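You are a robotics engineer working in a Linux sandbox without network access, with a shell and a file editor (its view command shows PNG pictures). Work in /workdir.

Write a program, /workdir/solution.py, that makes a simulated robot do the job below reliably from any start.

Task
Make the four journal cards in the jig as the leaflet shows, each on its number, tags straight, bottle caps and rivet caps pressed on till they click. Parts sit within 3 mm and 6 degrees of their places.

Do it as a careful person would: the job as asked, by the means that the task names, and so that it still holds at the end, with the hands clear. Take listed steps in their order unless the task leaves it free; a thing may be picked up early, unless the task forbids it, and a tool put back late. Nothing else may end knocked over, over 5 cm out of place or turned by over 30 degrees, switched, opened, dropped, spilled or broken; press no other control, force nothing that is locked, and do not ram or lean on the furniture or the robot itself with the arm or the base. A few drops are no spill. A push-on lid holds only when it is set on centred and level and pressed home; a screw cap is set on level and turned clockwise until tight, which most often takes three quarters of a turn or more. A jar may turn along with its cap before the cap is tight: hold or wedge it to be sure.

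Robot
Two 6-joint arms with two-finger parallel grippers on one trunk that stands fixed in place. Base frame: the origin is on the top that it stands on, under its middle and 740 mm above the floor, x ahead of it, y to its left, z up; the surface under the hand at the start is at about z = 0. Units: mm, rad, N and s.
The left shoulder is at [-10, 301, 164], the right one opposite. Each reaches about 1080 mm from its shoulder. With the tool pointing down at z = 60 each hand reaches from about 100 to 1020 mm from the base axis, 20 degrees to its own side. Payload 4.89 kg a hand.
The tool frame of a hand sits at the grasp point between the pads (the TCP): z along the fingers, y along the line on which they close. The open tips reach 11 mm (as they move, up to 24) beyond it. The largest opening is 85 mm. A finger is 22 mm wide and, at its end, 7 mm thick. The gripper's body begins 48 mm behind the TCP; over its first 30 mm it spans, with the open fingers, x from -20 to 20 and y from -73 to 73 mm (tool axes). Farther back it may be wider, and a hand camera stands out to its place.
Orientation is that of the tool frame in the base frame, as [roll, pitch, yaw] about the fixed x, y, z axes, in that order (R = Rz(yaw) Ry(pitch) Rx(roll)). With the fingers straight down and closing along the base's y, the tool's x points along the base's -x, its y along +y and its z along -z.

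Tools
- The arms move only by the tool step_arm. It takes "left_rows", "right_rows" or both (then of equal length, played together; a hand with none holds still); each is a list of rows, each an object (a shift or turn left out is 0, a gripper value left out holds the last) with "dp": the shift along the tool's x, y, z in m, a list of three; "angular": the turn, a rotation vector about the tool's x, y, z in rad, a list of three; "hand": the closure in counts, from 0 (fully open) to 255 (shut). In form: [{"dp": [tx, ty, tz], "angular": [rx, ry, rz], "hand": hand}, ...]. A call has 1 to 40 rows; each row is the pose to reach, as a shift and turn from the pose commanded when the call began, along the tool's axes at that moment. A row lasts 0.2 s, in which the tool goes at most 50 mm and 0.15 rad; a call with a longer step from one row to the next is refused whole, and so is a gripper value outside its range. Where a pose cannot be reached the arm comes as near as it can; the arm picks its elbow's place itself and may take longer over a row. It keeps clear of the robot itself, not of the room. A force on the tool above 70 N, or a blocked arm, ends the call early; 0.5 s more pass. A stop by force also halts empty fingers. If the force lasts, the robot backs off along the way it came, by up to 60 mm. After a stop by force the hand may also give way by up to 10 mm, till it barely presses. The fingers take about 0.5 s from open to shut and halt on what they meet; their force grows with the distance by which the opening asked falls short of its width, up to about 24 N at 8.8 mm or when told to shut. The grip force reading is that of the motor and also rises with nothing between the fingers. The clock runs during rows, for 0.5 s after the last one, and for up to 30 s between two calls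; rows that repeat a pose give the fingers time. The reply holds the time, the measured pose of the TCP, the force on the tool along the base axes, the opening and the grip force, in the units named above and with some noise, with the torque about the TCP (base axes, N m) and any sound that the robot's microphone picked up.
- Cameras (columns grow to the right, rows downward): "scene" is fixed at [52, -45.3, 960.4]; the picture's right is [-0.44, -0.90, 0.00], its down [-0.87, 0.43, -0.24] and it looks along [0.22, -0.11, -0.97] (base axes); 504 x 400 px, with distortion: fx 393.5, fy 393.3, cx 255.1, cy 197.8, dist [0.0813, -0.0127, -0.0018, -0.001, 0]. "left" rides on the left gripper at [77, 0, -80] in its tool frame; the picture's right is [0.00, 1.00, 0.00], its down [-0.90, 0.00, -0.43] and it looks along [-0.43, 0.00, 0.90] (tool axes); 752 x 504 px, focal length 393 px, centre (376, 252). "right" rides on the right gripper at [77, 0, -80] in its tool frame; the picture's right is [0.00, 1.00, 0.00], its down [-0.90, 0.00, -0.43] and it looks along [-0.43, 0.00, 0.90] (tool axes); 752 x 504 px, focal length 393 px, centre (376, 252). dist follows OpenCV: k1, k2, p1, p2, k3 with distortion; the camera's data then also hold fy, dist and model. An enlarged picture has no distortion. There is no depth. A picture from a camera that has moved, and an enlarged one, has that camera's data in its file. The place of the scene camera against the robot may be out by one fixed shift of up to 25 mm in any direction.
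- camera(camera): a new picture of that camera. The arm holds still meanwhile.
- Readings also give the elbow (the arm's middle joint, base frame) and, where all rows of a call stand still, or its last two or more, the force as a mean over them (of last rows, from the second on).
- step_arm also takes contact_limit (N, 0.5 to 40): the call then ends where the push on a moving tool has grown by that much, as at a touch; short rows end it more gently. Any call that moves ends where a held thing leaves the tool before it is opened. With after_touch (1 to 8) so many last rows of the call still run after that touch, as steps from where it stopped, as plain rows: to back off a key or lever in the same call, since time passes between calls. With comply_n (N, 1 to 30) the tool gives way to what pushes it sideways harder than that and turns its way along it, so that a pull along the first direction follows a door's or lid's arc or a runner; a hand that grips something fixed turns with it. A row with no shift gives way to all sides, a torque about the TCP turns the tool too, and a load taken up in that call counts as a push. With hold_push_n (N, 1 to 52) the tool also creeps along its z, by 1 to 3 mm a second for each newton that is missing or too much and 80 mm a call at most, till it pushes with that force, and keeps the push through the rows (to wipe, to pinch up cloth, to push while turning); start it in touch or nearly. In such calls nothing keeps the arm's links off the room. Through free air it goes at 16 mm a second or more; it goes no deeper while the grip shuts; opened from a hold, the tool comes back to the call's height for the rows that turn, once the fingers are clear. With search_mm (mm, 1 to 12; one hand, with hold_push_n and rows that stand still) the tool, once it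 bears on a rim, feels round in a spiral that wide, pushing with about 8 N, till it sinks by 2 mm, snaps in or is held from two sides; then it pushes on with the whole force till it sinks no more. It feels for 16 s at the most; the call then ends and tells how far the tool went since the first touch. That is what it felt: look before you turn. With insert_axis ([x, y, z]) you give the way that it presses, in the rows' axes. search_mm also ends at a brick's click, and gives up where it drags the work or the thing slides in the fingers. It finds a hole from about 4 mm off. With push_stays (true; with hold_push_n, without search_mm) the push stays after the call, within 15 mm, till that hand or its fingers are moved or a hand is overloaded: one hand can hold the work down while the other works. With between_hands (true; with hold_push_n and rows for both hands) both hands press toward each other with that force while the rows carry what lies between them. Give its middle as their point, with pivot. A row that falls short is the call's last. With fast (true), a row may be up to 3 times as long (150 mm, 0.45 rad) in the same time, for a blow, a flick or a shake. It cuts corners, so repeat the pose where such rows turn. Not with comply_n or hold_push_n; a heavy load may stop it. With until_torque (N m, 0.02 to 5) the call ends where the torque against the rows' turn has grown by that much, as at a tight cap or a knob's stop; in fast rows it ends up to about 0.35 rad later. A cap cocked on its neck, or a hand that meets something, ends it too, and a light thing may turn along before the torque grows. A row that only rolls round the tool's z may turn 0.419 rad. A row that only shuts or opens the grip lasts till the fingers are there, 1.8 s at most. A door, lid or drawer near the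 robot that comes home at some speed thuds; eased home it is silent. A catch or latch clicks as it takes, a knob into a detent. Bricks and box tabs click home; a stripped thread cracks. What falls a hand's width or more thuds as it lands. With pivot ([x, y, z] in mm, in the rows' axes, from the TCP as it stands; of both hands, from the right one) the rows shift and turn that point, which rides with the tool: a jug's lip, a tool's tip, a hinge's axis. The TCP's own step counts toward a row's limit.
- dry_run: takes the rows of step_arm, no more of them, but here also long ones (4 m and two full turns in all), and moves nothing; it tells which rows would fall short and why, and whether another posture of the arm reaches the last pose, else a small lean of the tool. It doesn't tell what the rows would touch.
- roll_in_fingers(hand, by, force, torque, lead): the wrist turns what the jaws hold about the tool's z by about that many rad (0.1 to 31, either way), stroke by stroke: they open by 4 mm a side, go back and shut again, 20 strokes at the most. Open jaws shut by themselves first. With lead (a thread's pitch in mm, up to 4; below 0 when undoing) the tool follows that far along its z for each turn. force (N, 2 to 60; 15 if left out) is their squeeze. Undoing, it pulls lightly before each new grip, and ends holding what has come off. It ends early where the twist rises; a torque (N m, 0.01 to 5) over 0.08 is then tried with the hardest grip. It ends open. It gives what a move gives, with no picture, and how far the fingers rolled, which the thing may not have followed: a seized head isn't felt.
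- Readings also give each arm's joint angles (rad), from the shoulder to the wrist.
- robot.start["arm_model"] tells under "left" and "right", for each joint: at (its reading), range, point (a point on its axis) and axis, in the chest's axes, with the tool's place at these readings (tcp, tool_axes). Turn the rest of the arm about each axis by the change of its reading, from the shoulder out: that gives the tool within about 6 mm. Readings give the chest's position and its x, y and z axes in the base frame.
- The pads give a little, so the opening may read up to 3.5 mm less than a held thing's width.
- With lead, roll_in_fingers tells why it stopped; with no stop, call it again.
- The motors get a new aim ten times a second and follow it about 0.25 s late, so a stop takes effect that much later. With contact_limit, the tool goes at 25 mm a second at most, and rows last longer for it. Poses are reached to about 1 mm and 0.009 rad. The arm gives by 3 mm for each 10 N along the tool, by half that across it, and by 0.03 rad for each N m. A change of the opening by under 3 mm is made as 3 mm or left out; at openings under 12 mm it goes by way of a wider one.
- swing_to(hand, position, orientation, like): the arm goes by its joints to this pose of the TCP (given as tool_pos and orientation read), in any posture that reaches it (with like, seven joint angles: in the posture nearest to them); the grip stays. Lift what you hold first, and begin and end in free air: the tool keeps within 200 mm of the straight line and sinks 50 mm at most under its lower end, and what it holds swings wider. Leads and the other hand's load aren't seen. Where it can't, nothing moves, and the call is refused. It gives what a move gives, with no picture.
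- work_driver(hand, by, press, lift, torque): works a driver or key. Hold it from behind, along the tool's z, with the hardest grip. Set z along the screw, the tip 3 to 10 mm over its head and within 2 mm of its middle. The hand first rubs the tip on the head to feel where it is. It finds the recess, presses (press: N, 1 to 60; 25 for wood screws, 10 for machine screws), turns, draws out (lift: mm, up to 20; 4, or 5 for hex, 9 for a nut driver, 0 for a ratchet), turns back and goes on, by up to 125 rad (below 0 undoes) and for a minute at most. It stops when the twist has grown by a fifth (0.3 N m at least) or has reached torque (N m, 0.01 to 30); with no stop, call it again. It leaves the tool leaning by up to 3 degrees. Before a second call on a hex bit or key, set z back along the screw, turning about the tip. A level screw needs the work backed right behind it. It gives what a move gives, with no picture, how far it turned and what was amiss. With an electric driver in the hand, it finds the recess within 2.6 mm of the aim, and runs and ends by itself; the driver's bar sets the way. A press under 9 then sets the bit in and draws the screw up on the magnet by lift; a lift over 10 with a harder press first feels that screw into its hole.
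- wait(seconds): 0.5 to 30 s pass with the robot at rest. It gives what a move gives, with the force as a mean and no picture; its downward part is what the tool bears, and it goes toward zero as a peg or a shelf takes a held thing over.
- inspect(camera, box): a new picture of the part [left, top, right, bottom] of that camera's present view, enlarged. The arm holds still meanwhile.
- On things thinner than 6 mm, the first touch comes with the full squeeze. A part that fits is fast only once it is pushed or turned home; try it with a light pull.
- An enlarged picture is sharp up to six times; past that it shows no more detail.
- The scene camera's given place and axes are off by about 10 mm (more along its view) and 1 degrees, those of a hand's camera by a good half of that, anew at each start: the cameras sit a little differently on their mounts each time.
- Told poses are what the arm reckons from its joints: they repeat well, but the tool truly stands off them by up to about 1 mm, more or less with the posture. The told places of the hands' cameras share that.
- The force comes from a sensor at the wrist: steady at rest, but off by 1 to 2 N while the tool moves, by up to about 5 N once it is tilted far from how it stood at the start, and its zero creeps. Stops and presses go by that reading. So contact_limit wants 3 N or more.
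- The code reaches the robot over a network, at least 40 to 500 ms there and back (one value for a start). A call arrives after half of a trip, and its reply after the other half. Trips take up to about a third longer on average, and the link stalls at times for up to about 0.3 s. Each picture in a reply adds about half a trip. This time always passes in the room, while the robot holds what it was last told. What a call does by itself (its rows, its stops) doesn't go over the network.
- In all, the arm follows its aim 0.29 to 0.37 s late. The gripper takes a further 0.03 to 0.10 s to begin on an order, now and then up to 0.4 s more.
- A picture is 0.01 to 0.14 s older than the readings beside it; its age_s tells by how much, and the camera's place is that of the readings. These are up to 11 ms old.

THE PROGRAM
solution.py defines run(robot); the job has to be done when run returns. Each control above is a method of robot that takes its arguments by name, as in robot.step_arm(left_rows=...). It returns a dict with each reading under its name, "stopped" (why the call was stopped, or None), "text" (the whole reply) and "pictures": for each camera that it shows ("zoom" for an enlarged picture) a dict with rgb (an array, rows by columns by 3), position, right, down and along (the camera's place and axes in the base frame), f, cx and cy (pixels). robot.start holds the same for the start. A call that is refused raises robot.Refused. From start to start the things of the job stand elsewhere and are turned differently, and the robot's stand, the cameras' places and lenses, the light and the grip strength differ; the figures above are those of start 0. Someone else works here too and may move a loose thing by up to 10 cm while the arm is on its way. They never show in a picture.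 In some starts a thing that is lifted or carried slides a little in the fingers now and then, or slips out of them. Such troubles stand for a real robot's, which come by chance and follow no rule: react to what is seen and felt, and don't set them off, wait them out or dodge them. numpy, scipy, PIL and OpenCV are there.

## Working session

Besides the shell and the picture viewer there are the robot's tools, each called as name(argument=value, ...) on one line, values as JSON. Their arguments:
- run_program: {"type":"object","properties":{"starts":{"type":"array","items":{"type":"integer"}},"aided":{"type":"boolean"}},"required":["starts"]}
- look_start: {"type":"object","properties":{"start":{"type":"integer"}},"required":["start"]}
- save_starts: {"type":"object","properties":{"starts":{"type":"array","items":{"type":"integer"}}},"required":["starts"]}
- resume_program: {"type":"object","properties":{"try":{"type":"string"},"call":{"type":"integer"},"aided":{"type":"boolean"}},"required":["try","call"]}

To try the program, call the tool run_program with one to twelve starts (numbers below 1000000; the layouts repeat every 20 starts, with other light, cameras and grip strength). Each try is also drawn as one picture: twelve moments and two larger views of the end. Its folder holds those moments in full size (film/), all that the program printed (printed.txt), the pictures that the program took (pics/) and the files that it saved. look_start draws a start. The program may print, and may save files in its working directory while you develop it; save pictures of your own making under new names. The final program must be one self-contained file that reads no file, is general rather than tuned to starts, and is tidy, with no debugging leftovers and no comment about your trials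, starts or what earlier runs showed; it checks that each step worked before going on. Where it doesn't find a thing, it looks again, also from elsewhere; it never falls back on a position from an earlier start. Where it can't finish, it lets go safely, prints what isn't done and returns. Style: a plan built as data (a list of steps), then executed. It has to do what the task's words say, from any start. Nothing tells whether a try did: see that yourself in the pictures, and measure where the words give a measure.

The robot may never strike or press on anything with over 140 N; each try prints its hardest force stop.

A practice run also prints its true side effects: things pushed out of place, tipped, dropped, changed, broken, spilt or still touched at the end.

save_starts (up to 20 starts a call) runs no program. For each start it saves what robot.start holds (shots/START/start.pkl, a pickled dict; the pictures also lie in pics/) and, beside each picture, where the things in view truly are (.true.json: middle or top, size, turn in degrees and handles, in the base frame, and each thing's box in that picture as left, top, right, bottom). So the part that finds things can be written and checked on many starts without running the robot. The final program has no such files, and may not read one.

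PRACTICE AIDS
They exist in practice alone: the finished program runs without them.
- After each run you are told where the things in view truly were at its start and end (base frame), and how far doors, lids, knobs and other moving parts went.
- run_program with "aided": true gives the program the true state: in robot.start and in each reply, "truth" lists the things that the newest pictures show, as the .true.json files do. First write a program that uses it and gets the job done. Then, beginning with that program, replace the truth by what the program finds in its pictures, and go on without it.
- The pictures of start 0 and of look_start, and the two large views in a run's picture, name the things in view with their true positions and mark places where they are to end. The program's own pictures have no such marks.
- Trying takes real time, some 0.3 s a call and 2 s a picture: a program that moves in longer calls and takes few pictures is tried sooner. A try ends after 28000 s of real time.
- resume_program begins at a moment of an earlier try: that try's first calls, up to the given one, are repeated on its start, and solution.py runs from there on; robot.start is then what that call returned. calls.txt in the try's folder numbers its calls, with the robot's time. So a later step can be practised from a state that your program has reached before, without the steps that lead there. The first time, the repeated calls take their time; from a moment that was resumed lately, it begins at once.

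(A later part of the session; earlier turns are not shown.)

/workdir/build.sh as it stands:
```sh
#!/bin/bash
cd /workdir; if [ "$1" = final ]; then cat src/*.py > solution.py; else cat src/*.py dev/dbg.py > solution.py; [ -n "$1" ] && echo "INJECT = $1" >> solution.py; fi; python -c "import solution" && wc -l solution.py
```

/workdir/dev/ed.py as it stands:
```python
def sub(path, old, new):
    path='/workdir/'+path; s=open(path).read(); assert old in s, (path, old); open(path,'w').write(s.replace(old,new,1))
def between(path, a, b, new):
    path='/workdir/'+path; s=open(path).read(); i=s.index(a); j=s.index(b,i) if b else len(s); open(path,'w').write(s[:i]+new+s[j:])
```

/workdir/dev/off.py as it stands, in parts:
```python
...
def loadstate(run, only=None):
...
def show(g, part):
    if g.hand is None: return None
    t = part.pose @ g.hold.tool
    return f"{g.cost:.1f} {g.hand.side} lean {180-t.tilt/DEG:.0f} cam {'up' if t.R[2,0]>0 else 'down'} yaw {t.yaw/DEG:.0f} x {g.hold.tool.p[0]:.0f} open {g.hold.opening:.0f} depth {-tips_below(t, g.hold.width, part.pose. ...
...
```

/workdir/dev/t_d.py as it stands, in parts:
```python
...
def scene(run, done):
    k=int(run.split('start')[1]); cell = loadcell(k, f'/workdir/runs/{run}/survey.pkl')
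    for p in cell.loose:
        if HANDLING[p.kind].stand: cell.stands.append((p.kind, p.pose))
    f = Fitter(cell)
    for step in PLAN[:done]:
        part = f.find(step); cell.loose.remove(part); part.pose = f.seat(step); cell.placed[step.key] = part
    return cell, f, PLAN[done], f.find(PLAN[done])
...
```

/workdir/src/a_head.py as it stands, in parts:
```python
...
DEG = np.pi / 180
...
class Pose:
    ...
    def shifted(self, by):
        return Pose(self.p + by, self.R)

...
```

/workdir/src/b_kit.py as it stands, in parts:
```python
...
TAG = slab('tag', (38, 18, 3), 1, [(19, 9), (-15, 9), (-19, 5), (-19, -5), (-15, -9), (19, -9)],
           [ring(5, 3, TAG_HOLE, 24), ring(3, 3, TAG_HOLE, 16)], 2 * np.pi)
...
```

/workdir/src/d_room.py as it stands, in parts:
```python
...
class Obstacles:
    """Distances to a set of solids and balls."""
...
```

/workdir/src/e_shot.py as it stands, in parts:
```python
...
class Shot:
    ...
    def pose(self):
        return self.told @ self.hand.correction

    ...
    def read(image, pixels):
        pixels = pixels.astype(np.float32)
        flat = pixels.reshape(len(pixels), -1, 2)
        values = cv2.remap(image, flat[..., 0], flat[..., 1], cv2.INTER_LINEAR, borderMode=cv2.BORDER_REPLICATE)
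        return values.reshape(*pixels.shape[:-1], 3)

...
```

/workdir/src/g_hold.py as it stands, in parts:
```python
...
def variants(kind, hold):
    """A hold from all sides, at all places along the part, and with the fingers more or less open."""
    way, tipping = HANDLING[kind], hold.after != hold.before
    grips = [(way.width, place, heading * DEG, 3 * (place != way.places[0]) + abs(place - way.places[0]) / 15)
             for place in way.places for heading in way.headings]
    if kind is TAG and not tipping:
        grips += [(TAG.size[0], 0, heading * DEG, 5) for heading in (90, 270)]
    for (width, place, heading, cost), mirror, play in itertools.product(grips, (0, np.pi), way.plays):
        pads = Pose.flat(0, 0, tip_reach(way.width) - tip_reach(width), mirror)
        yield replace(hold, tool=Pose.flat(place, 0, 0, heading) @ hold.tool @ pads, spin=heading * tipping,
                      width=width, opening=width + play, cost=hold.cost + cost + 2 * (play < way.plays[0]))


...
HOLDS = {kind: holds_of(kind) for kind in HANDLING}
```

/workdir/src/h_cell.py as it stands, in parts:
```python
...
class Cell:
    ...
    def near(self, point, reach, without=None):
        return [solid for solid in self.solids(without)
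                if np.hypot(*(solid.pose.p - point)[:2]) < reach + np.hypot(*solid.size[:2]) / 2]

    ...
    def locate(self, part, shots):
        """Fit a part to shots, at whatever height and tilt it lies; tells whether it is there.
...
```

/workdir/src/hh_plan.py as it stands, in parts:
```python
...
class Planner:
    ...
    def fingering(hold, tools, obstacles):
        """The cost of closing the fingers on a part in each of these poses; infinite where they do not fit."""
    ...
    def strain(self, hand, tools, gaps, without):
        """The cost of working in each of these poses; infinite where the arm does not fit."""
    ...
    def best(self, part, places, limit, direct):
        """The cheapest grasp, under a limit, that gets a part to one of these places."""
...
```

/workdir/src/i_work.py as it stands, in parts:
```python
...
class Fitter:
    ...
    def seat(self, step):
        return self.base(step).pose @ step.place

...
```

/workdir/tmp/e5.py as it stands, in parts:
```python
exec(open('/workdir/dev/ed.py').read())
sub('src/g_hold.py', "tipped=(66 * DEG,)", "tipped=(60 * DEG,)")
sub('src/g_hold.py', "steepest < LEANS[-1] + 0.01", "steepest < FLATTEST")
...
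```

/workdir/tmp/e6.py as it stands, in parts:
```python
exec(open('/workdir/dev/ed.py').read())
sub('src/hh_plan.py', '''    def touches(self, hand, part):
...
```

```bash
cd /workdir && (timeout 550 python dev/t_plan.py 0,3,15,5 > tmp/p1.txt 2>&1 & timeout 550 python dev/t_plan.py 2,4,14,19 > tmp/p2.txt 2>&1; wait); cut -c1-170 tmp/p1.txt tmp/p2.txt
```

```text
0 5.3
3 14.5
   rivet cap on card 3 [ 113. -262.] 5.5 right lean 37 cam up yaw -120 x 4 open 21 depth -0.0 RELAY 0>0 4.7s
   rivet cap on card 3 [470. 125.] -1.1 right lean 0 cam down yaw -140 x 0 open 21 depth -0.0 direct 0.1s
   rivet cap on card 9 [ 183. -460.] 11.2 left lean 24 cam down yaw 10 x 5 open 21 depth 0.0 direct 4.3s
15 35.4
   rivet cap on card 5 [ 535. -454.] 10.4 right lean 24 cam up yaw -90 x 0 open 21 depth -0.0 direct 0.6s
   rivet cap on card 3 [ 156. -473.] 9.4 left lean 53 cam down yaw 106 x 15 open 0 depth 15.1 HAUL [20.   34.64  0.  ] 11.0s
   rivet cap on card 3 [ 176. -439.] 7.2 left lean 24 cam down yaw 0 x 7 open 21 depth 0.0 RELAY 0>0 4.8s
   rivet cap on card 3 [190. -25.] -0.9 right lean 0 cam down yaw -150 x 0 open 21 depth -0.0 direct 0.1s
   rivet cap on card 9 [ 612. -435.] 6.5 left lean 51 cam up yaw -105 x -13 open 0 depth 15.0 HAUL [-96.59 -25.88   0.  ] 11.7s
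   rivet cap on card 9 [ 515. -461.] 9.7 left lean 24 cam down yaw 130 x -3 open 21 depth -0.0 direct 0.6s
5 5.2
   tag on card 9 [428. -68.] 9.2 left lean 12 cam up yaw -96 x -7 open 28 depth -2.6 direct 0.7s
2 43.8
   rivet cap on card 5 [ 164. -341.] 6.4 right lean 30 cam down yaw 20 x 6 open 21 depth 0.0 RELAY 0>0 4.6s
   rivet cap on card 5 [190. -15.] -1.1 right lean 0 cam down yaw -130 x 0 open 21 depth -0.0 direct 0.1s
   rivet cap on card 3 [ 431. -503.] 46.0 left lean 30 cam down yaw 100 x 2 open 21 depth -10.0 RELAY 180>90 6.6s
   rivet cap on card 3 [185. -31.] 15.0 right lean 37 cam up yaw -80 x -20 open 21 depth -6.5 RELAY 90>22 4.1s
   rivet cap on card 3 [190. 155.] -0.9 right lean 0 cam down yaw -120 x 0 open 21 depth -0.0 direct 0.1s
   rivet cap on card 9 [ 591. -400.] 5.0 left lean 35 cam down yaw 88 x -7 open 0 depth 13.5 HAUL [-69.28 -40.     0.  ] 13.6s
   rivet cap on card 9 [ 521. -440.] 7.8 left lean 18 cam down yaw 120 x -3 open 21 depth -0.0 direct 0.5s
4 28.5
   bottle cap on card 9 [ 209. -412.] 8.1 left lean 12 cam down yaw -4 x -0 open 39 depth -1.8 direct 0.2s
   rivet cap on card 3 [ 172. -490.] 9.2 left lean 51 cam down yaw 110 x 12 open 0 depth 14.8 HAUL [ 96.59 -25.88   0.  ] 11.9s
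   rivet cap on card 3 [ 268. -516.] 11.3 left lean 24 cam down yaw 90 x 0 open 21 depth 0.0 direct 4.5s
   rivet cap on card 9 [ 527. -442.] 8.2 left lean 30 cam down yaw 170 x -6 open 21 depth -0.0 RELAY 0>0 5.6s
   rivet cap on card 9 [ 470. -226.] -0.5 right lean 0 cam down yaw -150 x 0 open 21 depth -0.0 direct 0.4s
14 5.5
   card 9 [ 232. -260.] 12.7 left lean 18 cam down yaw 88 x -5 open 68 depth -6.0 direct 1.1s
   tag on card 3 [ 390. -163.] 9.0 left lean 12 cam up yaw -92 x -7 open 28 depth -2.6 direct 0.6s
19 30.0
   rivet cap on card 5 [ 511. -418.] 46.4 left lean 37 cam down yaw 180 x 15 open 21 depth -10.0 RELAY 180>90 3.8s
   rivet cap on card 5 [171. -20.] 15.4 right lean 37 cam up yaw -80 x -20 open 21 depth -6.5 RELAY 90>22 2.9s
   rivet cap on card 5 [ 470. -225.] -1.1 right lean 0 cam down yaw -130 x 0 open 21 depth -0.0 direct 0.1s
   rivet cap on card 3 [ 479. -478.] 9.3 left lean 24 cam down yaw 110 x -2 open 21 depth -0.0 direct 0.4s
   rivet cap on card 9 [ 599. -400.] 4.4 left lean 42 cam down yaw 100 x -7 open 0 depth 13.8 HAUL [-42.43 -42.43   0.  ] 12.7s
   rivet cap on card 9 [ 557. -443.] 9.7 right lean 24 cam up yaw -80 x -1 open 21 depth -0.0 direct 0.6s
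```

```bash
cd /workdir && cat > tmp/q.py <<'EOF'
exec(open('/workdir/dev/t_d.py').read().split("if __name__")[0])
for a in ['034_start16:12:104,105:337,-148,12']:
    run, done, idx, p = a.split(':'); idx=eval(idx)
    cell, f, step, part = scene(run, int(done))
    st, hands, shots = loadstate(run, idx); shots=[shots[i] for i in idx]
    part.pose = Pose(np.array(eval(p), float)); part.rough=True
    cell.locate(part, shots); P=part.pose
    spots=f.planner.spots(part, f.seat(step)); print([(s.pose.p.round().tolist(), round(s.cost,1), s.room) for s in spots])
    for d in ([0,0,0],[-2,40,0],[-2,60,0]):
        part.pose=P.shifted(d)
        g=f.planner.best(part, spots, np.inf, False); print(d, show(g, part))
        ob=Obstacles(cell.near(part.pose.p, 110, part))
        for h in HOLDS[TAG]:
            if h.before>3 and h.width>30 and h.cost<74 and h.grounded: print('   ', round(h.cost,1), h.opening, f.planner.fingering(h, [part.pose@h.tool], ob), f.planner.strain(cell.hands[0], [part.pose@h.tool], (h.opening,h.width), part))
EOF
python tmp/q.py | head -50 | cut -c1-400
```

```text
[([417.0, 57.0, 17.0], np.float64(-0.4), 7), ([417.0, 57.0, 17.0], np.float64(-0.2), 7), ([170.0, -7.0, 0.0], np.float64(7.7), 0.0), ([150.0, 83.0, 0.0], np.float64(7.7), 0.0), ([190.0, -97.0, 0.0], np.float64(8.6), 0.0), ([470.0, -67.0, 0.0], np.float64(8.8), 0.0), ([190.0, -217.0, 0.0], np.float64(16.8), 0.0), ([150.0, -307.0, 0.0], 30, 0.0)]
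[0, 0, 0] None
    71.6 48 [inf] [inf]
    71.6 48 [inf] [inf]
    71.6 48 [inf] [inf]
    71.6 48 [inf] [inf]
    73.6 43 [inf] [inf]
    73.6 43 [inf] [inf]
    73.6 43 [inf] [inf]
    73.6 43 [inf] [inf]
[-2, 40, 0] None
    71.6 48 [inf] [inf]
    71.6 48 [inf] [inf]
    71.6 48 [inf] [inf]
    71.6 48 [inf] [inf]
    73.6 43 [inf] [inf]
    73.6 43 [inf] [inf]
    73.6 43 [inf] [inf]
    73.6 43 [inf] [inf]
[-2, 60, 0] None
    71.6 48 [inf] [inf]
    71.6 48 [inf] [inf]
    71.6 48 [inf] [inf]
    71.6 48 [inf] [inf]
    73.6 43 [inf] [inf]
    73.6 43 [inf] [inf]
    73.6 43 [inf] [inf]
    73.6 43 [inf] [inf]
```

```bash
cd /workdir && cat > tmp/e7.py <<'EOF'
exec(open('/workdir/dev/ed.py').read())
sub('src/g_hold.py', '''        grips += [(TAG.size[0], 0, heading * DEG, 5) for heading in (90, 270)]''',
'''        grips += [(TAG.size[0], 0, (heading + skew) * DEG, 5 + abs(skew) / 2)
                  for heading in (90, 270) for skew in (0, 10, -10)]''')
EOF
python tmp/e7.py && time python dev/t_d.py 034_start16:12:104,105:337,-148,12 2>&1 | cut -c1-200; ./build.sh "{'card': .15, 'daisy': .2, 'bottle cap': .3, 'tag': .35, 'rivet cap': .15}"
```

```text
034_start16:12:104,105:337,-148,12 True tag [ 337.36 -147.78   15.  ] [ 0.  0. -1.] 0.6s
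   sightings [[338.0, -149.0, 12.0], [338.0, -148.0, 12.0], [338.0, -147.0, 12.0], [338.0, -148.0, 12.0], [338.0, -148.0, 12.0]]
   [ 337. -148.   15.] t180 19.3 right lean 22 cam down yaw -108 x -0 open 0 depth 0.1 HAUL [-10.35  38.64   0.  ] 7.2s
   [ 327. -109.   15.] t180 94.3 right lean 6 cam down yaw -178 x -1 open 48 depth -2.0 RELAY 180>180 9.1s
      put lean 6 cam down yaw 167
   [417.  57.  20.] t180 48.3 right lean 53 cam up yaw 87 x -19 open 28 depth -7.0 RELAY 180>74 4.0s
      put lean 53 cam down yaw 90
   [190. -95.   0.] t0 8.4 right lean 0 cam down yaw -90 x -6 open 28 depth -0.0 direct 0.1s
2138 solution.py
real	0m38.139s
user	0m47.360s
sys	0m1.519s
```

run_program(starts=[0,1,5,8,9,11,14,17,6,10,18,19], aided=true)

```text
start 0: the program ran to its end; ended at 1330 s after 727 calls; force stops 0; side effects: none; picture: runs/035_start0/film.png
truly, at the start (base frame, mm): number eight card middle [284.0, 146.0, 23.0], turned -83.0 degrees; yellow daisy middle [316.0, -337.0, 19.0], turned -90.0 degrees; wish tag middle [353.0, 143.0, 19.0], turned -83.0 degrees; number five card middle [198.0, 136.0, 23.0], turned -83.0 degrees; white daisy middle [452.0, -337.0, 19.0], turned -90.0 degrees; wish tag middle [363.0, 54.0, 19.0], turned -83.0 degrees; number three card middle [297.0, 35.0, 23.0], turned -83.0 degrees; orange daisy middle [248.0, -337.0, 19.0], turned -90.0 degrees; wish tag middle [402.0, 149.0, 19.0], turned -83.0 degrees; number nine card middle [211.0, 25.0, 23.0], turned -83.0 degrees; pink daisy middle [384.0, -337.0, 19.0], turned -90.0 degrees; wish tag middle [413.0, 60.0, 19.0], turned -83.0 degrees; navy bottle cap middle [248.0, -403.0, 19.0], turned -90.0 degrees; brass rivet cap middle [285.0, -440.0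, 14.0], turned -152.0 degrees; navy bottle cap middle [316.0, -403.0, 19.0], turned -90.0 degrees; brass rivet cap middle [290.0, -507.0, 5.0], turned -166.0 degrees
truly, at the end (base frame, mm): number eight card middle [382.0, -105.0, 26.0], turned -90.0 degrees; yellow daisy middle [381.0, -86.0, 25.0], turned -90.0 degrees; wish tag middle [275.0, -128.0, 25.0], turned -90.0 degrees; number five card middle [382.0, -215.0, 26.0], turned -90.0 degrees; white daisy middle [382.0, -195.0, 25.0], turned -91.0 degrees; wish tag middle [367.0, -128.0, 25.0], turned -90.0 degrees; number three card middle [290.0, -105.0, 26.0], turned -90.0 degrees; orange daisy middle [289.0, -84.0, 25.0], turned -90.0 degrees; wish tag middle [273.0, -238.0, 25.0], turned -91.0 degrees; number nine card middle [289.0, -215.0, 26.0], turned -90.0 degrees; pink daisy middle [290.0, -195.0, 25.0], turned -90.0 degrees; wish tag middle [367.0, -238.0, 25.0], turned -88.0 degrees; navy bottle cap middle [290.0, -85.0, 30.0], turned 145.0 degrees; brass rivet cap middle [275.0, -116.0, 31.0], turned 135.0 degrees; navy bottle cap middle [382.0, -195.0, 30.0], turned -174.0 degrees; brass rivet cap middle [274.0, -226.0, 31.0], turned -105.0 degrees
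All four cards are made.
troubles 34 real 1282

start 1: the program ran to its end; ended at 1443 s after 777 calls; force stops 0; side effects: none; picture: runs/035_start1/film.png
truly, at the start (base frame, mm): number eight card middle [340.0, 145.0, 23.0], turned -85.0 degrees; yellow daisy middle [248.0, -324.0, 19.0], turned -95.0 degrees; wish tag middle [408.0, 140.0, 19.0], turned -85.0 degrees; number five card middle [254.0, 137.0, 23.0], turned -85.0 degrees; white daisy middle [383.0, -335.0, 19.0], turned -95.0 degrees; wish tag middle [416.0, 50.0, 19.0], turned -85.0 degrees; number three card middle [350.0, 33.0, 23.0], turned -85.0 degrees; orange daisy middle [180.0, -318.0, 19.0], turned -95.0 degrees; wish tag middle [458.0, 145.0, 19.0], turned -85.0 degrees; number nine card middle [264.0, 25.0, 23.0], turned -85.0 degrees; pink daisy middle [316.0, -329.0, 19.0], turned -95.0 degrees; wish tag middle [466.0, 55.0, 19.0], turned -85.0 degrees; navy bottle cap middle [175.0, -384.0, 19.0], turned -95.0 degrees; brass rivet cap middle [528.0, -420.0, 5.0], turned 73.0 degrees; navy bottle cap middle [242.0, -389.0, 19.0], turned -95.0 degrees; brass rivet cap middle [119.0, -160.0, 5.0], turned 22.0 degrees
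truly, at the end (base frame, mm): number eight card middle [382.0, -104.0, 26.0], turned -90.0 degrees; yellow daisy middle [248.0, -324.0, 19.0], turned -95.0 degrees; wish tag middle [275.0, -238.0, 25.0], turned -89.0 degrees; number five card middle [381.0, -214.0, 26.0], turned -90.0 degrees; white daisy middle [382.0, -195.0, 25.0], turned -89.0 degrees; wish tag middle [366.0, -238.0, 25.0], turned -89.0 degrees; number three card middle [289.0, -105.0, 26.0], turned -90.0 degrees; orange daisy middle [289.0, -85.0, 25.0], turned -90.0 degrees; wish tag middle [367.0, -128.0, 25.0], turned -89.0 degrees; number nine card middle [289.0, -215.0, 26.0], turned -90.0 degrees; pink daisy middle [289.0, -195.0, 25.0], turned -90.0 degrees; wish tag middle [275.0, -128.0, 25.0], turned -89.0 degrees; navy bottle cap middle [175.0, -384.0, 19.0], turned -95.0 degrees; brass rivet cap middle [528.0, -420.0, 5.0], turned 73.0 degrees; navy bottle cap middle [289.0, -85.0, 30.0], turned -177.0 degrees; brass rivet cap middle [274.0, -226.0, 31.0], turned -69.0 degrees
Not done: daisy on card 8 (the card under it is missing).
Not done: bottle cap on card 8 (the card under it is missing).
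Not done: rivet cap on card 8 (the card under it is missing).
troubles 21 real 1380

start 5: the program ran to its end; ended at 2920 s after 1122 calls; force stops 0; side effects: none; picture: runs/035_start5/film.png
truly, at the start (base frame, mm): number eight card middle [312.0, -45.0, 23.0], turned -96.0 degrees; yellow daisy middle [325.0, -563.0, 19.0], turned -85.0 degrees; wish tag middle [378.0, -63.0, 19.0], turned -96.0 degrees; number five card middle [226.0, -37.0, 23.0], turned -96.0 degrees; white daisy middle [460.0, -551.0, 19.0], turned -85.0 degrees; wish tag middle [369.0, -153.0, 19.0], turned -96.0 degrees; number three card middle [301.0, -157.0, 23.0], turned -96.0 degrees; orange daisy middle [257.0, -569.0, 19.0], turned -85.0 degrees; wish tag middle [428.0, -68.0, 19.0], turned -96.0 degrees; number nine card middle [215.0, -148.0, 23.0], turned -96.0 degrees; pink daisy middle [392.0, -557.0, 19.0], turned -85.0 degrees; wish tag middle [419.0, -158.0, 19.0], turned -96.0 degrees; navy bottle cap middle [263.0, -635.0, 19.0], turned -85.0 degrees; brass rivet cap middle [420.0, -671.0, 14.0], turned -95.0 degrees; navy bottle cap middle [330.0, -629.0, 19.0], turned -85.0 degrees; brass rivet cap middle [147.0, -638.0, 5.0], turned -38.0 degrees
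truly, at the end (base frame, mm): number eight card middle [381.0, -305.0, 26.0], turned -90.0 degrees; yellow daisy middle [381.0, -285.0, 25.0], turned 150.0 degrees; wish tag middle [378.0, -63.0, 19.0], turned -96.0 degrees; number five card middle [381.0, -414.0, 26.0], turned -90.0 degrees; white daisy middle [381.0, -394.0, 25.0], turned -90.0 degrees; wish tag middle [369.0, -153.0, 19.0], turned -96.0 degrees; number three card middle [289.0, -305.0, 26.0], turned -90.0 degrees; orange daisy middle [288.0, -285.0, 25.0], turned -30.0 degrees; wish tag middle [428.0, -68.0, 19.0], turned -96.0 degrees; number nine card middle [290.0, -415.0, 26.0], turned -90.0 degrees; pink daisy middle [289.0, -394.0, 25.0], turned -90.0 degrees; wish tag middle [419.0, -158.0, 19.0], turned -96.0 degrees; navy bottle cap middle [263.0, -635.0, 19.0], turned -85.0 degrees; brass rivet cap middle [420.0, -671.0, 14.0], turned -95.0 degrees; navy bottle cap middle [398.0, -622.0, 19.0], turned -15.0 degrees; brass rivet cap middle [147.0, -638.0, 5.0], turned -38.0 degrees
budget exceeded
troubles 12 real 3015

start 8: the program ran to its end; ended at 2914 s after 1025 calls; force stops 0; side effects: none; picture: runs/035_start8/film.png
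truly, at the start (base frame, mm): number eight card middle [314.0, -144.0, 23.0], turned -94.0 degrees; yellow daisy middle [235.0, -652.0, 19.0], turned -96.0 degrees; wish tag middle [381.0, -160.0, 19.0], turned -94.0 degrees; number five card middle [228.0, -138.0, 23.0], turned -94.0 degrees; white daisy middle [370.0, -667.0, 19.0], turned -96.0 degrees; wish tag middle [374.0, -250.0, 19.0], turned -94.0 degrees; number three card middle [306.0, -256.0, 23.0], turned -94.0 degrees; orange daisy middle [167.0, -645.0, 19.0], turned -96.0 degrees; wish tag middle [431.0, -164.0, 19.0], turned -94.0 degrees; number nine card middle [220.0, -250.0, 23.0], turned -94.0 degrees; pink daisy middle [302.0, -660.0, 19.0], turned -96.0 degrees; wish tag middle [424.0, -254.0, 19.0], turned -94.0 degrees; navy bottle cap middle [160.0, -711.0, 19.0], turned -96.0 degrees; brass rivet cap middle [212.0, -425.0, 5.0], turned -17.0 degrees; navy bottle cap middle [227.0, -718.0, 19.0], turned -96.0 degrees; brass rivet cap middle [442.0, -665.0, 5.0], turned -108.0 degrees
truly, at the end (base frame, mm): number eight card middle [382.0, -405.0, 26.0], turned -90.0 degrees; yellow daisy middle [382.0, -385.0, 25.0], turned -90.0 degrees; wish tag middle [274.0, -428.0, 25.0], turned -88.0 degrees; number five card middle [382.0, -515.0, 26.0], turned -90.0 degrees; white daisy middle [382.0, -495.0, 25.0], turned -90.0 degrees; wish tag middle [366.0, -428.0, 25.0], turned -90.0 degrees; number three card middle [289.0, -405.0, 26.0], turned -90.0 degrees; wish tag middle [274.0, -537.0, 25.0], turned -90.0 degrees; number nine card middle [289.0, -514.0, 26.0], turned -90.0 degrees; pink daisy middle [290.0, -494.0, 25.0], turned -90.0 degrees; wish tag middle [367.0, -538.0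, 25.0], turned -90.0 degrees; navy bottle cap middle [289.0, -494.0, 30.0], turned -88.0 degrees; brass rivet cap middle [367.0, -416.0, 31.0], turned 14.0 degrees; navy bottle cap middle [382.0, -495.0, 30.0], turned -92.0 degrees; brass rivet cap middle [363.0, -477.0, 28.0], turned 73.0 degrees; navy bottle cap middle [382.0, -385.0, 30.0], turned -89.0 degrees
budget exceeded
troubles 38 real 3020

start 9: the program ran to its end; ended at 1568 s after 728 calls; force stops 0; side effects: none; picture: runs/035_start9/film.png
truly, at the start (base frame, mm): number eight card middle [365.0, -59.0, 23.0], turned -94.0 degrees; yellow daisy middle [335.0, -565.0, 19.0], turned -90.0 degrees; wish tag middle [432.0, -74.0, 19.0], turned -94.0 degrees; number five card middle [280.0, -52.0, 23.0], turned -94.0 degrees; white daisy middle [471.0, -564.0, 19.0], turned -90.0 degrees; wish tag middle [426.0, -164.0, 19.0], turned -94.0 degrees; number three card middle [357.0, -170.0, 23.0], turned -94.0 degrees; orange daisy middle [267.0, -566.0, 19.0], turned -90.0 degrees; wish tag middle [482.0, -78.0, 19.0], turned -94.0 degrees; number nine card middle [271.0, -164.0, 23.0], turned -94.0 degrees; pink daisy middle [403.0, -565.0, 19.0], turned -90.0 degrees; wish tag middle [476.0, -168.0, 19.0], turned -94.0 degrees; navy bottle cap middle [267.0, -632.0, 19.0], turned -90.0 degrees; brass rivet cap middle [567.0, -673.0, 5.0], turned -81.0 degrees; navy bottle cap middle [335.0, -631.0, 19.0], turned -90.0 degrees; brass rivet cap middle [308.0, -670.0, 14.0], turned 58.0 degrees
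truly, at the end (base frame, mm): number eight card middle [381.0, -304.0, 26.0], turned -90.0 degrees; yellow daisy middle [382.0, -284.0, 25.0], turned -90.0 degrees; wish tag middle [273.0, -327.0, 25.0], turned -90.0 degrees; number five card middle [382.0, -415.0, 26.0], turned -90.0 degrees; white daisy middle [381.0, -395.0, 25.0], turned -89.0 degrees; wish tag middle [366.0, -327.0, 25.0], turned -90.0 degrees; number three card middle [289.0, -305.0, 26.0], turned -90.0 degrees; orange daisy middle [289.0, -285.0, 25.0], turned -30.0 degrees; wish tag middle [274.0, -438.0, 25.0], turned -91.0 degrees; number nine card middle [289.0, -414.0, 26.0], turned -90.0 degrees; pink daisy middle [289.0, -394.0, 25.0], turned -90.0 degrees; wish tag middle [367.0, -438.0, 25.0], turned -88.0 degrees; navy bottle cap middle [289.0, -285.0, 30.0], turned -89.0 degrees; brass rivet cap middle [274.0, -425.0, 31.0], turned -171.0 degrees; navy bottle cap middle [382.0, -395.0, 30.0], turned -90.0 degrees; brass rivet cap middle [367.0, -426.0, 31.0], turned -33.0 degrees
All four cards are made.
troubles 21 real 1483

start 11: the program ran to its end; ended at 1452 s after 759 calls; force stops 0; side effects: none; picture: runs/035_start11/film.png
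truly, at the start (base frame, mm): number eight card middle [355.0, -151.0, 23.0], turned -88.0 degrees; yellow daisy middle [316.0, -637.0, 19.0], turned -90.0 degrees; wish tag middle [423.0, -160.0, 19.0], turned -88.0 degrees; number five card middle [269.0, -154.0, 23.0], turned -88.0 degrees; white daisy middle [452.0, -637.0, 19.0], turned -90.0 degrees; wish tag middle [426.0, -250.0, 19.0], turned -88.0 degrees; number three card middle [359.0, -263.0, 23.0], turned -88.0 degrees; orange daisy middle [248.0, -637.0, 19.0], turned -90.0 degrees; wish tag middle [473.0, -159.0, 19.0], turned -88.0 degrees; number nine card middle [273.0, -266.0, 23.0], turned -88.0 degrees; pink daisy middle [384.0, -637.0, 19.0], turned -90.0 degrees; wish tag middle [476.0, -249.0, 19.0], turned -88.0 degrees; navy bottle cap middle [248.0, -703.0, 19.0], turned -90.0 degrees; brass rivet cap middle [465.0, -583.0, 5.0], turned 103.0 degrees; navy bottle cap middle [316.0, -703.0, 19.0], turned -90.0 degrees; brass rivet cap middle [173.0, -717.0, 5.0], turned -175.0 degrees
truly, at the end (base frame, mm): number eight card middle [382.0, -405.0, 26.0], turned -90.0 degrees; yellow daisy middle [382.0, -385.0, 25.0], turned -31.0 degrees; wish tag middle [274.0, -428.0, 25.0], turned -90.0 degrees; number five card middle [382.0, -514.0, 26.0], turned -90.0 degrees; white daisy middle [382.0, -494.0, 25.0], turned -89.0 degrees; wish tag middle [367.0, -428.0, 25.0], turned -89.0 degrees; number three card middle [290.0, -405.0, 26.0], turned -90.0 degrees; orange daisy middle [290.0, -385.0, 25.0], turned 60.0 degrees; wish tag middle [274.0, -537.0, 25.0], turned -90.0 degrees; number nine card middle [289.0, -515.0, 26.0], turned -90.0 degrees; pink daisy middle [289.0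, -495.0, 25.0], turned -91.0 degrees; wish tag middle [366.0, -537.0, 25.0], turned -92.0 degrees; navy bottle cap middle [290.0, -385.0, 30.0], turned -90.0 degrees; brass rivet cap middle [367.0, -525.0, 31.0], turned 8.0 degrees; navy bottle cap middle [382.0, -494.0, 30.0], turned -90.0 degrees; brass rivet cap middle [274.0, -526.0, 31.0], turned 92.0 degrees
All four cards are made.
troubles 31 real 1368

start 14: the program ran to its end; ended at 1312 s after 650 calls; force stops 0; side effects: none; picture: runs/035_start14/film.png
truly, at the start (base frame, mm): number eight card middle [322.0, -150.0, 23.0], turned -92.0 degrees; yellow daisy middle [316.0, -637.0, 19.0], turned -90.0 degrees; wish tag middle [389.0, -163.0, 19.0], turned -92.0 degrees; number five card middle [236.0, -148.0, 23.0], turned -92.0 degrees; white daisy middle [452.0, -637.0, 19.0], turned -90.0 degrees; wish tag middle [387.0, -253.0, 19.0], turned -92.0 degrees; number three card middle [318.0, -262.0, 23.0], turned -92.0 degrees; orange daisy middle [248.0, -637.0, 19.0], turned -90.0 degrees; wish tag middle [439.0, -165.0, 19.0], turned -92.0 degrees; number nine card middle [232.0, -260.0, 23.0], turned -92.0 degrees; pink daisy middle [384.0, -637.0, 19.0], turned -90.0 degrees; wish tag middle [437.0, -255.0, 19.0], turned -92.0 degrees; navy bottle cap middle [248.0, -703.0, 19.0], turned -90.0 degrees; brass rivet cap middle [631.0, -759.0, 5.0], turned -12.0 degrees; navy bottle cap middle [316.0, -703.0, 19.0], turned -90.0 degrees; brass rivet cap middle [97.0, -611.0, 5.0], turned 71.0 degrees
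truly, at the end (base frame, mm): number eight card middle [382.0, -405.0, 26.0], turned -90.0 degrees; yellow daisy middle [381.0, -384.0, 25.0], turned -90.0 degrees; wish tag middle [275.0, -428.0, 25.0], turned -90.0 degrees; number five card middle [382.0, -515.0, 26.0], turned -90.0 degrees; white daisy middle [382.0, -495.0, 25.0], turned -90.0 degrees; wish tag middle [366.0, -427.0, 25.0], turned -91.0 degrees; number three card middle [290.0, -405.0, 26.0], turned -90.0 degrees; orange daisy middle [290.0, -385.0, 25.0], turned -91.0 degrees; wish tag middle [274.0, -537.0, 25.0], turned -91.0 degrees; number nine card middle [289.0, -514.0, 26.0], turned -90.0 degrees; pink daisy middle [290.0, -495.0, 25.0], turned -90.0 degrees; wish tag middle [366.0, -537.0, 25.0], turned -90.0 degrees; navy bottle cap middle [290.0, -385.0, 30.0], turned -34.0 degrees; brass rivet cap middle [274.0, -525.0, 31.0], turned -171.0 degrees; navy bottle cap middle [382.0, -495.0, 30.0], turned -90.0 degrees; brass rivet cap middle [367.0, -416.0, 31.0], turned 112.0 degrees
All four cards are made.
troubles 16 real 1083

start 17: the program ran to its end; ended at 2478 s after 941 calls; force stops 0; side effects: none; picture: runs/035_start17/film.png
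truly, at the start (base frame, mm): number eight card middle [342.0, 156.0, 23.0], turned -91.0 degrees; yellow daisy middle [316.0, -337.0, 19.0], turned -90.0 degrees; wish tag middle [409.0, 144.0, 19.0], turned -91.0 degrees; number five card middle [256.0, 157.0, 23.0], turned -91.0 degrees; white daisy middle [452.0, -337.0, 19.0], turned -90.0 degrees; wish tag middle [408.0, 54.0, 19.0], turned -91.0 degrees; number three card middle [340.0, 44.0, 23.0], turned -91.0 degrees; orange daisy middle [248.0, -337.0, 19.0], turned -90.0 degrees; wish tag middle [459.0, 143.0, 19.0], turned -91.0 degrees; number nine card middle [254.0, 45.0, 23.0], turned -91.0 degrees; pink daisy middle [384.0, -337.0, 19.0], turned -90.0 degrees; wish tag middle [458.0, 53.0, 19.0], turned -91.0 degrees; navy bottle cap middle [248.0, -403.0, 19.0], turned -90.0 degrees; brass rivet cap middle [463.0, -218.0, 5.0], turned 99.0 degrees; navy bottle cap middle [316.0, -403.0, 19.0], turned -90.0 degrees; brass rivet cap middle [191.0, -171.0, 5.0], turned -12.0 degrees
truly, at the end (base frame, mm): number eight card middle [382.0, -104.0, 26.0], turned -90.0 degrees; yellow daisy middle [381.0, -84.0, 25.0], turned -91.0 degrees; wish tag middle [279.0, -84.0, 43.0], turned -90.0 degrees; number five card middle [381.0, -215.0, 26.0], turned -90.0 degrees; white daisy middle [381.0, -195.0, 25.0], turned -90.0 degrees; wish tag middle [367.0, -127.0, 25.0], turned -90.0 degrees; number three card middle [290.0, -105.0, 26.0], turned -90.0 degrees; orange daisy middle [289.0, -85.0, 25.0], turned -90.0 degrees; wish tag middle [274.0, -128.0, 25.0], turned -91.0 degrees; number nine card middle [290.0, -214.0, 26.0], turned -90.0 degrees; pink daisy middle [290.0, -194.0, 25.0],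 turned -90.0 degrees; wish tag middle [367.0, -237.0, 25.0], turned -90.0 degrees; navy bottle cap middle [290.0, -85.0, 30.0], turned -90.0 degrees; brass rivet cap middle [367.0, -115.0, 31.0], turned 6.0 degrees; navy bottle cap middle [382.0, -84.0, 30.0], turned -91.0 degrees; brass rivet cap middle [366.0, -226.0, 31.0], turned -166.0 degrees
budget exceeded
troubles 57 real 3003

start 6: the program ran to its end; ended at 1528 s after 765 calls; force stops 0; side effects: jc crown nine on the floor; picture: runs/035_start6/film.png
truly, at the start (base frame, mm): number eight card middle [222.0, 143.0, 23.0], turned -90.0 degrees; yellow daisy middle [241.0, -340.0, 19.0], turned -86.0 degrees; wish tag middle [290.0, 133.0, 19.0], turned -90.0 degrees; number five card middle [136.0, 143.0, 23.0], turned -90.0 degrees; white daisy middle [377.0, -330.0, 19.0], turned -86.0 degrees; wish tag middle [290.0, 43.0, 19.0], turned -90.0 degrees; number three card middle [223.0, 31.0, 23.0], turned -90.0 degrees; orange daisy middle [173.0, -345.0, 19.0], turned -86.0 degrees; wish tag middle [340.0, 133.0, 19.0], turned -90.0 degrees; number nine card middle [137.0, 31.0, 23.0], turned -90.0 degrees; pink daisy middle [309.0, -335.0, 19.0], turned -86.0 degrees; wish tag middle [340.0, 43.0, 19.0], turned -90.0 degrees; navy bottle cap middle [178.0, -411.0, 19.0], turned -86.0 degrees; brass rivet cap middle [206.0, -250.0, 5.0], turned -172.0 degrees; navy bottle cap middle [246.0, -406.0, 19.0], turned -86.0 degrees; brass rivet cap middle [473.0, -190.0, 5.0], turned -113.0 degrees
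truly, at the end (base frame, mm): number eight card middle [381.0, -104.0, 26.0], turned -90.0 degrees; yellow daisy middle [381.0, -84.0, 25.0], turned -89.0 degrees; wish tag middle [275.0, -128.0, 25.0], turned -90.0 degrees; number five card middle [381.0, -214.0, 26.0], turned -90.0 degrees; white daisy middle [381.0, -194.0, 25.0], turned -90.0 degrees; wish tag middle [367.0, -237.0, 25.0], turned -89.0 degrees; number three card middle [290.0, -105.0, 26.0], turned -90.0 degrees; orange daisy middle [289.0, -85.0, 25.0], turned -30.0 degrees; wish tag middle [274.0, -237.0, 25.0], turned -89.0 degrees; number nine card middle [289.0, -214.0, 26.0], turned -90.0 degrees; pink daisy middle [289.0, -195.0, 25.0], turned -90.0 degrees; wish tag middle [367.0, -127.0, 25.0], turned -88.0 degrees; navy bottle cap middle [290.0, -85.0, 30.0], turned -91.0 degrees; brass rivet cap middle [366.0, -225.0, 31.0], turned 101.0 degrees; navy bottle cap middle [381.0, -194.0, 30.0], turned -91.0 degrees; brass rivet cap middle [366.0, -115.0, 31.0], turned 106.0 degrees
Not done: bottle cap on card 9 (the bottle cap cannot be found).
troubles 18 real 1474

start 10: the program ran to its end; ended at 2266 s after 889 calls; force stops 0; side effects: none; picture: runs/035_start10/film.png
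truly, at the start (base frame, mm): number eight card middle [337.0, -139.0, 23.0], turned -91.0 degrees; yellow daisy middle [316.0, -637.0, 19.0], turned -90.0 degrees; wish tag middle [405.0, -152.0, 19.0], turned -91.0 degrees; number five card middle [251.0, -138.0, 23.0], turned -91.0 degrees; white daisy middle [452.0, -637.0, 19.0], turned -90.0 degrees; wish tag middle [403.0, -242.0, 19.0], turned -91.0 degrees; number three card middle [334.0, -251.0, 23.0], turned -91.0 degrees; orange daisy middle [248.0, -637.0, 19.0], turned -90.0 degrees; wish tag middle [455.0, -153.0, 19.0], turned -91.0 degrees; number nine card middle [249.0, -250.0, 23.0], turned -91.0 degrees; pink daisy middle [384.0, -637.0, 19.0], turned -90.0 degrees; wish tag middle [453.0, -243.0, 19.0], turned -91.0 degrees; navy bottle cap middle [248.0, -703.0, 19.0], turned -90.0 degrees; brass rivet cap middle [495.0, -532.0, 5.0], turned 148.0 degrees; navy bottle cap middle [316.0, -703.0, 19.0], turned -90.0 degrees; brass rivet cap middle [423.0, -769.0, 14.0], turned 41.0 degrees
truly, at the end (base frame, mm): number eight card middle [381.0, -404.0, 26.0], turned -90.0 degrees; yellow daisy middle [382.0, -383.0, 25.0], turned -91.0 degrees; wish tag middle [275.0, -427.0, 25.0], turned -91.0 degrees; number five card middle [381.0, -514.0, 26.0], turned -90.0 degrees; white daisy middle [381.0, -494.0, 25.0], turned -90.0 degrees; wish tag middle [367.0, -427.0, 25.0], turned -88.0 degrees; number three card middle [290.0, -405.0, 26.0], turned -90.0 degrees; orange daisy middle [290.0, -384.0, 25.0], turned -89.0 degrees; wish tag middle [274.0, -537.0, 25.0], turned -90.0 degrees; number nine card middle [289.0, -514.0, 26.0], turned -90.0 degrees; pink daisy middle [289.0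, -495.0, 25.0], turned -90.0 degrees; wish tag middle [366.0, -536.0, 25.0], turned -90.0 degrees; navy bottle cap middle [290.0, -385.0, 30.0], turned -92.0 degrees; brass rivet cap middle [366.0, -415.0, 31.0], turned 53.0 degrees; navy bottle cap middle [381.0, -494.0, 30.0], turned -90.0 degrees; brass rivet cap middle [366.0, -525.0, 31.0], turned -50.0 degrees
All four cards are made.
troubles 19 real 2299

start 18: the program ran to its end; ended at 1309 s after 693 calls; force stops 0; side effects: none; picture: runs/035_start18/film.png
truly, at the start (base frame, mm): number eight card middle [368.0, 151.0, 23.0], turned -92.0 degrees; yellow daisy middle [316.0, -337.0, 19.0], turned -90.0 degrees; wish tag middle [436.0, 137.0, 19.0], turned -92.0 degrees; number five card middle [282.0, 153.0, 23.0], turned -92.0 degrees; white daisy middle [452.0, -337.0, 19.0], turned -90.0 degrees; wish tag middle [433.0, 47.0, 19.0], turned -92.0 degrees; number three card middle [364.0, 39.0, 23.0], turned -92.0 degrees; orange daisy middle [248.0, -337.0, 19.0], turned -90.0 degrees; wish tag middle [486.0, 136.0, 19.0], turned -92.0 degrees; number nine card middle [278.0, 41.0, 23.0], turned -92.0 degrees; pink daisy middle [384.0, -337.0, 19.0], turned -90.0 degrees; wish tag middle [483.0, 46.0, 19.0], turned -92.0 degrees; navy bottle cap middle [248.0, -403.0, 19.0], turned -90.0 degrees; brass rivet cap middle [285.0, -454.0, 14.0], turned 28.0 degrees; navy bottle cap middle [316.0, -403.0, 19.0], turned -90.0 degrees; brass rivet cap middle [454.0, -507.0, 5.0], turned 173.0 degrees
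truly, at the end (base frame, mm): number eight card middle [381.0, -104.0, 26.0], turned -90.0 degrees; yellow daisy middle [382.0, -83.0, 25.0], turned -90.0 degrees; wish tag middle [274.0, -127.0, 25.0], turned -90.0 degrees; number five card middle [381.0, -215.0, 26.0], turned -90.0 degrees; white daisy middle [381.0, -195.0, 25.0], turned -60.0 degrees; wish tag middle [366.0, -126.0, 25.0], turned -90.0 degrees; number three card middle [289.0, -104.0, 26.0], turned -90.0 degrees; orange daisy middle [289.0, -84.0, 25.0], turned -89.0 degrees; wish tag middle [275.0, -237.0, 25.0], turned -89.0 degrees; number nine card middle [290.0, -214.0, 26.0], turned -90.0 degrees; pink daisy middle [290.0, -194.0, 25.0], turned -90.0 degrees; wish tag middle [366.0, -237.0, 25.0], turned -92.0 degrees; navy bottle cap middle [289.0, -84.0, 30.0], turned -143.0 degrees; brass rivet cap middle [367.0, -226.0, 31.0], turned -63.0 degrees; navy bottle cap middle [381.0, -195.0, 30.0], turned -90.0 degrees; brass rivet cap middle [275.0, -225.0, 31.0], turned 82.0 degrees
All four cards are made.
troubles 16 real 1206

start 19: the program ran to its end; ended at 1680 s after 904 calls; force stops 0; side effects: none; picture: runs/035_start19/film.png
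truly, at the start (base frame, mm): number eight card middle [338.0, 146.0, 23.0], turned -93.0 degrees; yellow daisy middle [322.0, -346.0, 19.0], turned -91.0 degrees; wish tag middle [406.0, 132.0, 19.0], turned -93.0 degrees; number five card middle [252.0, 150.0, 23.0], turned -93.0 degrees; white daisy middle [458.0, -348.0, 19.0], turned -91.0 degrees; wish tag middle [402.0, 42.0, 19.0], turned -93.0 degrees; number three card middle [333.0, 35.0, 23.0], turned -93.0 degrees; orange daisy middle [254.0, -345.0, 19.0], turned -91.0 degrees; wish tag middle [456.0, 130.0, 19.0], turned -93.0 degrees; number nine card middle [247.0, 38.0, 23.0], turned -93.0 degrees; pink daisy middle [390.0, -347.0, 19.0], turned -91.0 degrees; wish tag middle [452.0, 40.0, 19.0], turned -93.0 degrees; navy bottle cap middle [253.0, -411.0, 19.0], turned -91.0 degrees; brass rivet cap middle [147.0, -124.0, 5.0], turned -132.0 degrees; navy bottle cap middle [321.0, -412.0, 19.0], turned -91.0 degrees; brass rivet cap middle [478.0, -476.0, 14.0], turned -137.0 degrees
truly, at the end (base frame, mm): number eight card middle [382.0, -105.0, 26.0], turned -90.0 degrees; yellow daisy middle [382.0, -85.0, 25.0], turned -90.0 degrees; wish tag middle [273.0, -128.0, 25.0], turned -92.0 degrees; number five card middle [382.0, -215.0, 26.0], turned -90.0 degrees; white daisy middle [382.0, -195.0, 25.0], turned -91.0 degrees; wish tag middle [367.0, -128.0, 25.0], turned -89.0 degrees; number three card middle [289.0, -105.0, 26.0], turned -90.0 degrees; orange daisy middle [288.0, -84.0, 25.0], turned -90.0 degrees; wish tag middle [273.0, -238.0, 25.0], turned -92.0 degrees; number nine card middle [289.0, -215.0, 26.0], turned -90.0 degrees; pink daisy middle [289.0, -195.0, 25.0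], turned -91.0 degrees; wish tag middle [367.0, -238.0, 25.0], turned -88.0 degrees; navy bottle cap middle [289.0, -85.0, 30.0], turned -106.0 degrees; brass rivet cap middle [367.0, -116.0, 31.0], turned 138.0 degrees; navy bottle cap middle [382.0, -195.0, 30.0], turned -94.0 degrees; brass rivet cap middle [274.0, -116.0, 31.0], turned -103.0 degrees
All four cards are made.
troubles 34 real 1699
```

```bash
cd /workdir && python dev/sum.py 035 260
```

```text
035_start0
  76-113 card 5: INJ; drop
  170-197 daisy on card 5: INJ; drop; [380,-195,25]t0
  236-285 bottle cap on card 8: INJ; drop
  286-326 bottle cap on card 5: INJ; drop; [337,-411,16]t13
  327-370 bottle cap on card 3: INJ; drop; [311,-159,29]t0
  417-458 tag on card 5: INJ; drop; [419,20,11]t0
  507-579 rivet cap on card 8: fingers did not close ; is not where it was; INJ; drop
  614-663 rivet cap on card 3: INJ; drop; [286,-439,14]t0
035_start1
  59-130 card 8: INJ; drop; [382,-54,30]t21; nosearch; card cannot be found; **FAILED card 8 the card cannot be found
  147-208 card 3: INJ; drop; [382,-56,30]t4; [328,-68,31]t5; pocket 3 cannot be mad; relay
  229-None daisy on card 8: **FAILED daisy on card 8 the card under it is missing
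  291-None bottle cap on card 8: **FAILED bottle cap on card 8 the card under it is missing
  314-374 bottle cap on card 3: INJ; drop; [305,-90,30]t0
  403-None tag on card 8: **FAILED tag on card 8 the card under it is missing
  468-None rivet cap on card 8: **FAILED rivet cap on card 8 the card under it is missing
  468-601 rivet cap on card 5: does not go down into ; relay; did not settle in its ; pocket 5 cannot be mad; relay
  696-749 tag on card 8 review: INJ; drop; [443,140,11]t0; relay
035_start10
  311-408 bottle cap on card 9: INJ; drop; relay
  409-444 tag on card 8: INJ; drop; [402,-243,19]t0
  462-708 tag on card 3: INJ; drop; [293,-335,10]t28; drop; relay; drag; fingertips did not com; is not where it was; drag; relay
  816-850 rivet cap on card 9: right arm has no free
035_start11
  76-110 card 5: INJ; drop; [270,-154,23]t0
  147-212 daisy on card 8: INJ; drop; [380,-524,29]t15; sits askew in fingers; relay
  229-279 daisy on card 3: INJ; drop; [330,-633,17]t161
  366-416 bottle cap on card 9: INJ; drop
  417-463 tag on card 8: INJ; drop; [427,-277,15]t14
  504-543 tag on card 9: INJ; drop; [435,-330,2]t0
  543-598 rivet cap on card 8: fingers did not close ; is not where it was
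  633-692 rivet cap on card 3: INJ; drop
035_start14
  78-120 card 5: INJ; drop
  286-335 bottle cap on card 3: INJ; drop; [280,-463,28]t4
  440-491 rivet cap on card 8: INJ; drop; [325,-597,5]t0
  492-543 rivet cap on card 5: INJ; drop
035_start17
  185-221 daisy on card 3: INJ; drop; [258,-309,10]t28
  241-288 bottle cap on card 8: INJ; drop; nosearch
  289-329 bottle cap on card 5: INJ; drop
  330-370 bottle cap on card 3: INJ; [289,-84,32]t0; sits askew in fingers; drop
  371-465 bottle cap on card 9: nosearch; cannot be found; **FAILED bottle cap on card 9 the bottle cap cannot be found
  528-582 tag on card 3: INJ; drop; [279,-84,43]t90; nosearch
  582-674 tag on card 9: neither hand can get a; **FAILED tag on card 9 neither hand can get at the tag
  702-777 rivet cap on card 5: INJ; drop; [223,-199,7]t90; relay
  778-882 rivet cap on card 3: fingers met somethingt; relay
  883-None rivet cap on card 9: **FAILED rivet cap on card 9 the tag under it is missing
  911-941 tag on card 9 review: neither hand can get a; is not where it was
035_start18
  162-204 daisy on card 8: INJ; drop; [343,-297,7]t17
  204-246 daisy on card 5: INJ; drop; [377,-216,29]t15
  334-378 bottle cap on card 3: INJ; drop; [358,-293,4]t0
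  448-491 tag on card 3: INJ; drop; [332,30,11]t0
  597-653 rivet cap on card 9: relay
035_start19
  183-225 daisy on card 3: INJ; drop; [273,-144,26]t4
  295-350 bottle cap on card 3: did not settle in its 
  351-400 bottle cap on card 9: did not settle in its 
  522-739 rivet cap on card 5: relay; drop; fingers met somethingt
  773-828 rivet cap on card 9: is not where it was; relay; INJ; drop
035_start5
  121-165 card 9: INJ; drop; [330,-370,30]t0
  165-215 daisy on card 8: INJ; drop; [398,-213,11]t180
  326-751 bottle cap on card 3: INJ; drop; [335,-508,4]t180; relay; **FAILED bottle cap on card 3 the bottle cap is not in the fingers
  753-1122 bottle cap on card 9: relay
035_start6
  186-231 daisy on card 3: INJ; drop; [300,-84,30]t17
  252-336 bottle cap on card 8: INJ; drop; nosearch
  388-460 bottle cap on card 9: nosearch; cannot be found; **FAILED bottle cap on card 9 the bottle cap cannot be found
  460-487 tag on card 8: INJ; drop; [366,-127,25]t0
  545-592 rivet cap on card 8: INJ; drop; [331,-170,17]t0
  624-695 rivet cap on card 3: is not where it was
035_start8
  59-97 card 8: INJ; drop; [349,-203,26]t0
  137-183 card 9: INJ; drop; [312,-499,29]t4
  183-232 daisy on card 8: sits askew in fingers; relay
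  341-383 bottle cap on card 3: INJ; drop; [322,-497,24]t39
  431-462 tag on card 5: INJ; drop; [366,-537,25]t0
  508-772 tag on card 9: INJ; drop; [411,-320,8]t19; drop; drag; relay; drop; relay
  772-830 rivet cap on card 8: INJ; drop; neither hand can get a
  860-989 rivet cap on card 3: did not settle in its ; relay
  990-1025 rivet cap on card 9: looks different each t; neither hand can get a
035_start9
  79-150 card 5: INJ; drop; [380,-255,31]t35
  206-236 daisy on card 5: INJ; drop; [381,-394,25]t0
  274-326 bottle cap on card 8: drop; is not where it was
  403-485 tag on card 8: INJ; drop; [343,-303,14]t180; relay
  504-539 tag on card 3: INJ; drop; [273,-327,25]t0
```

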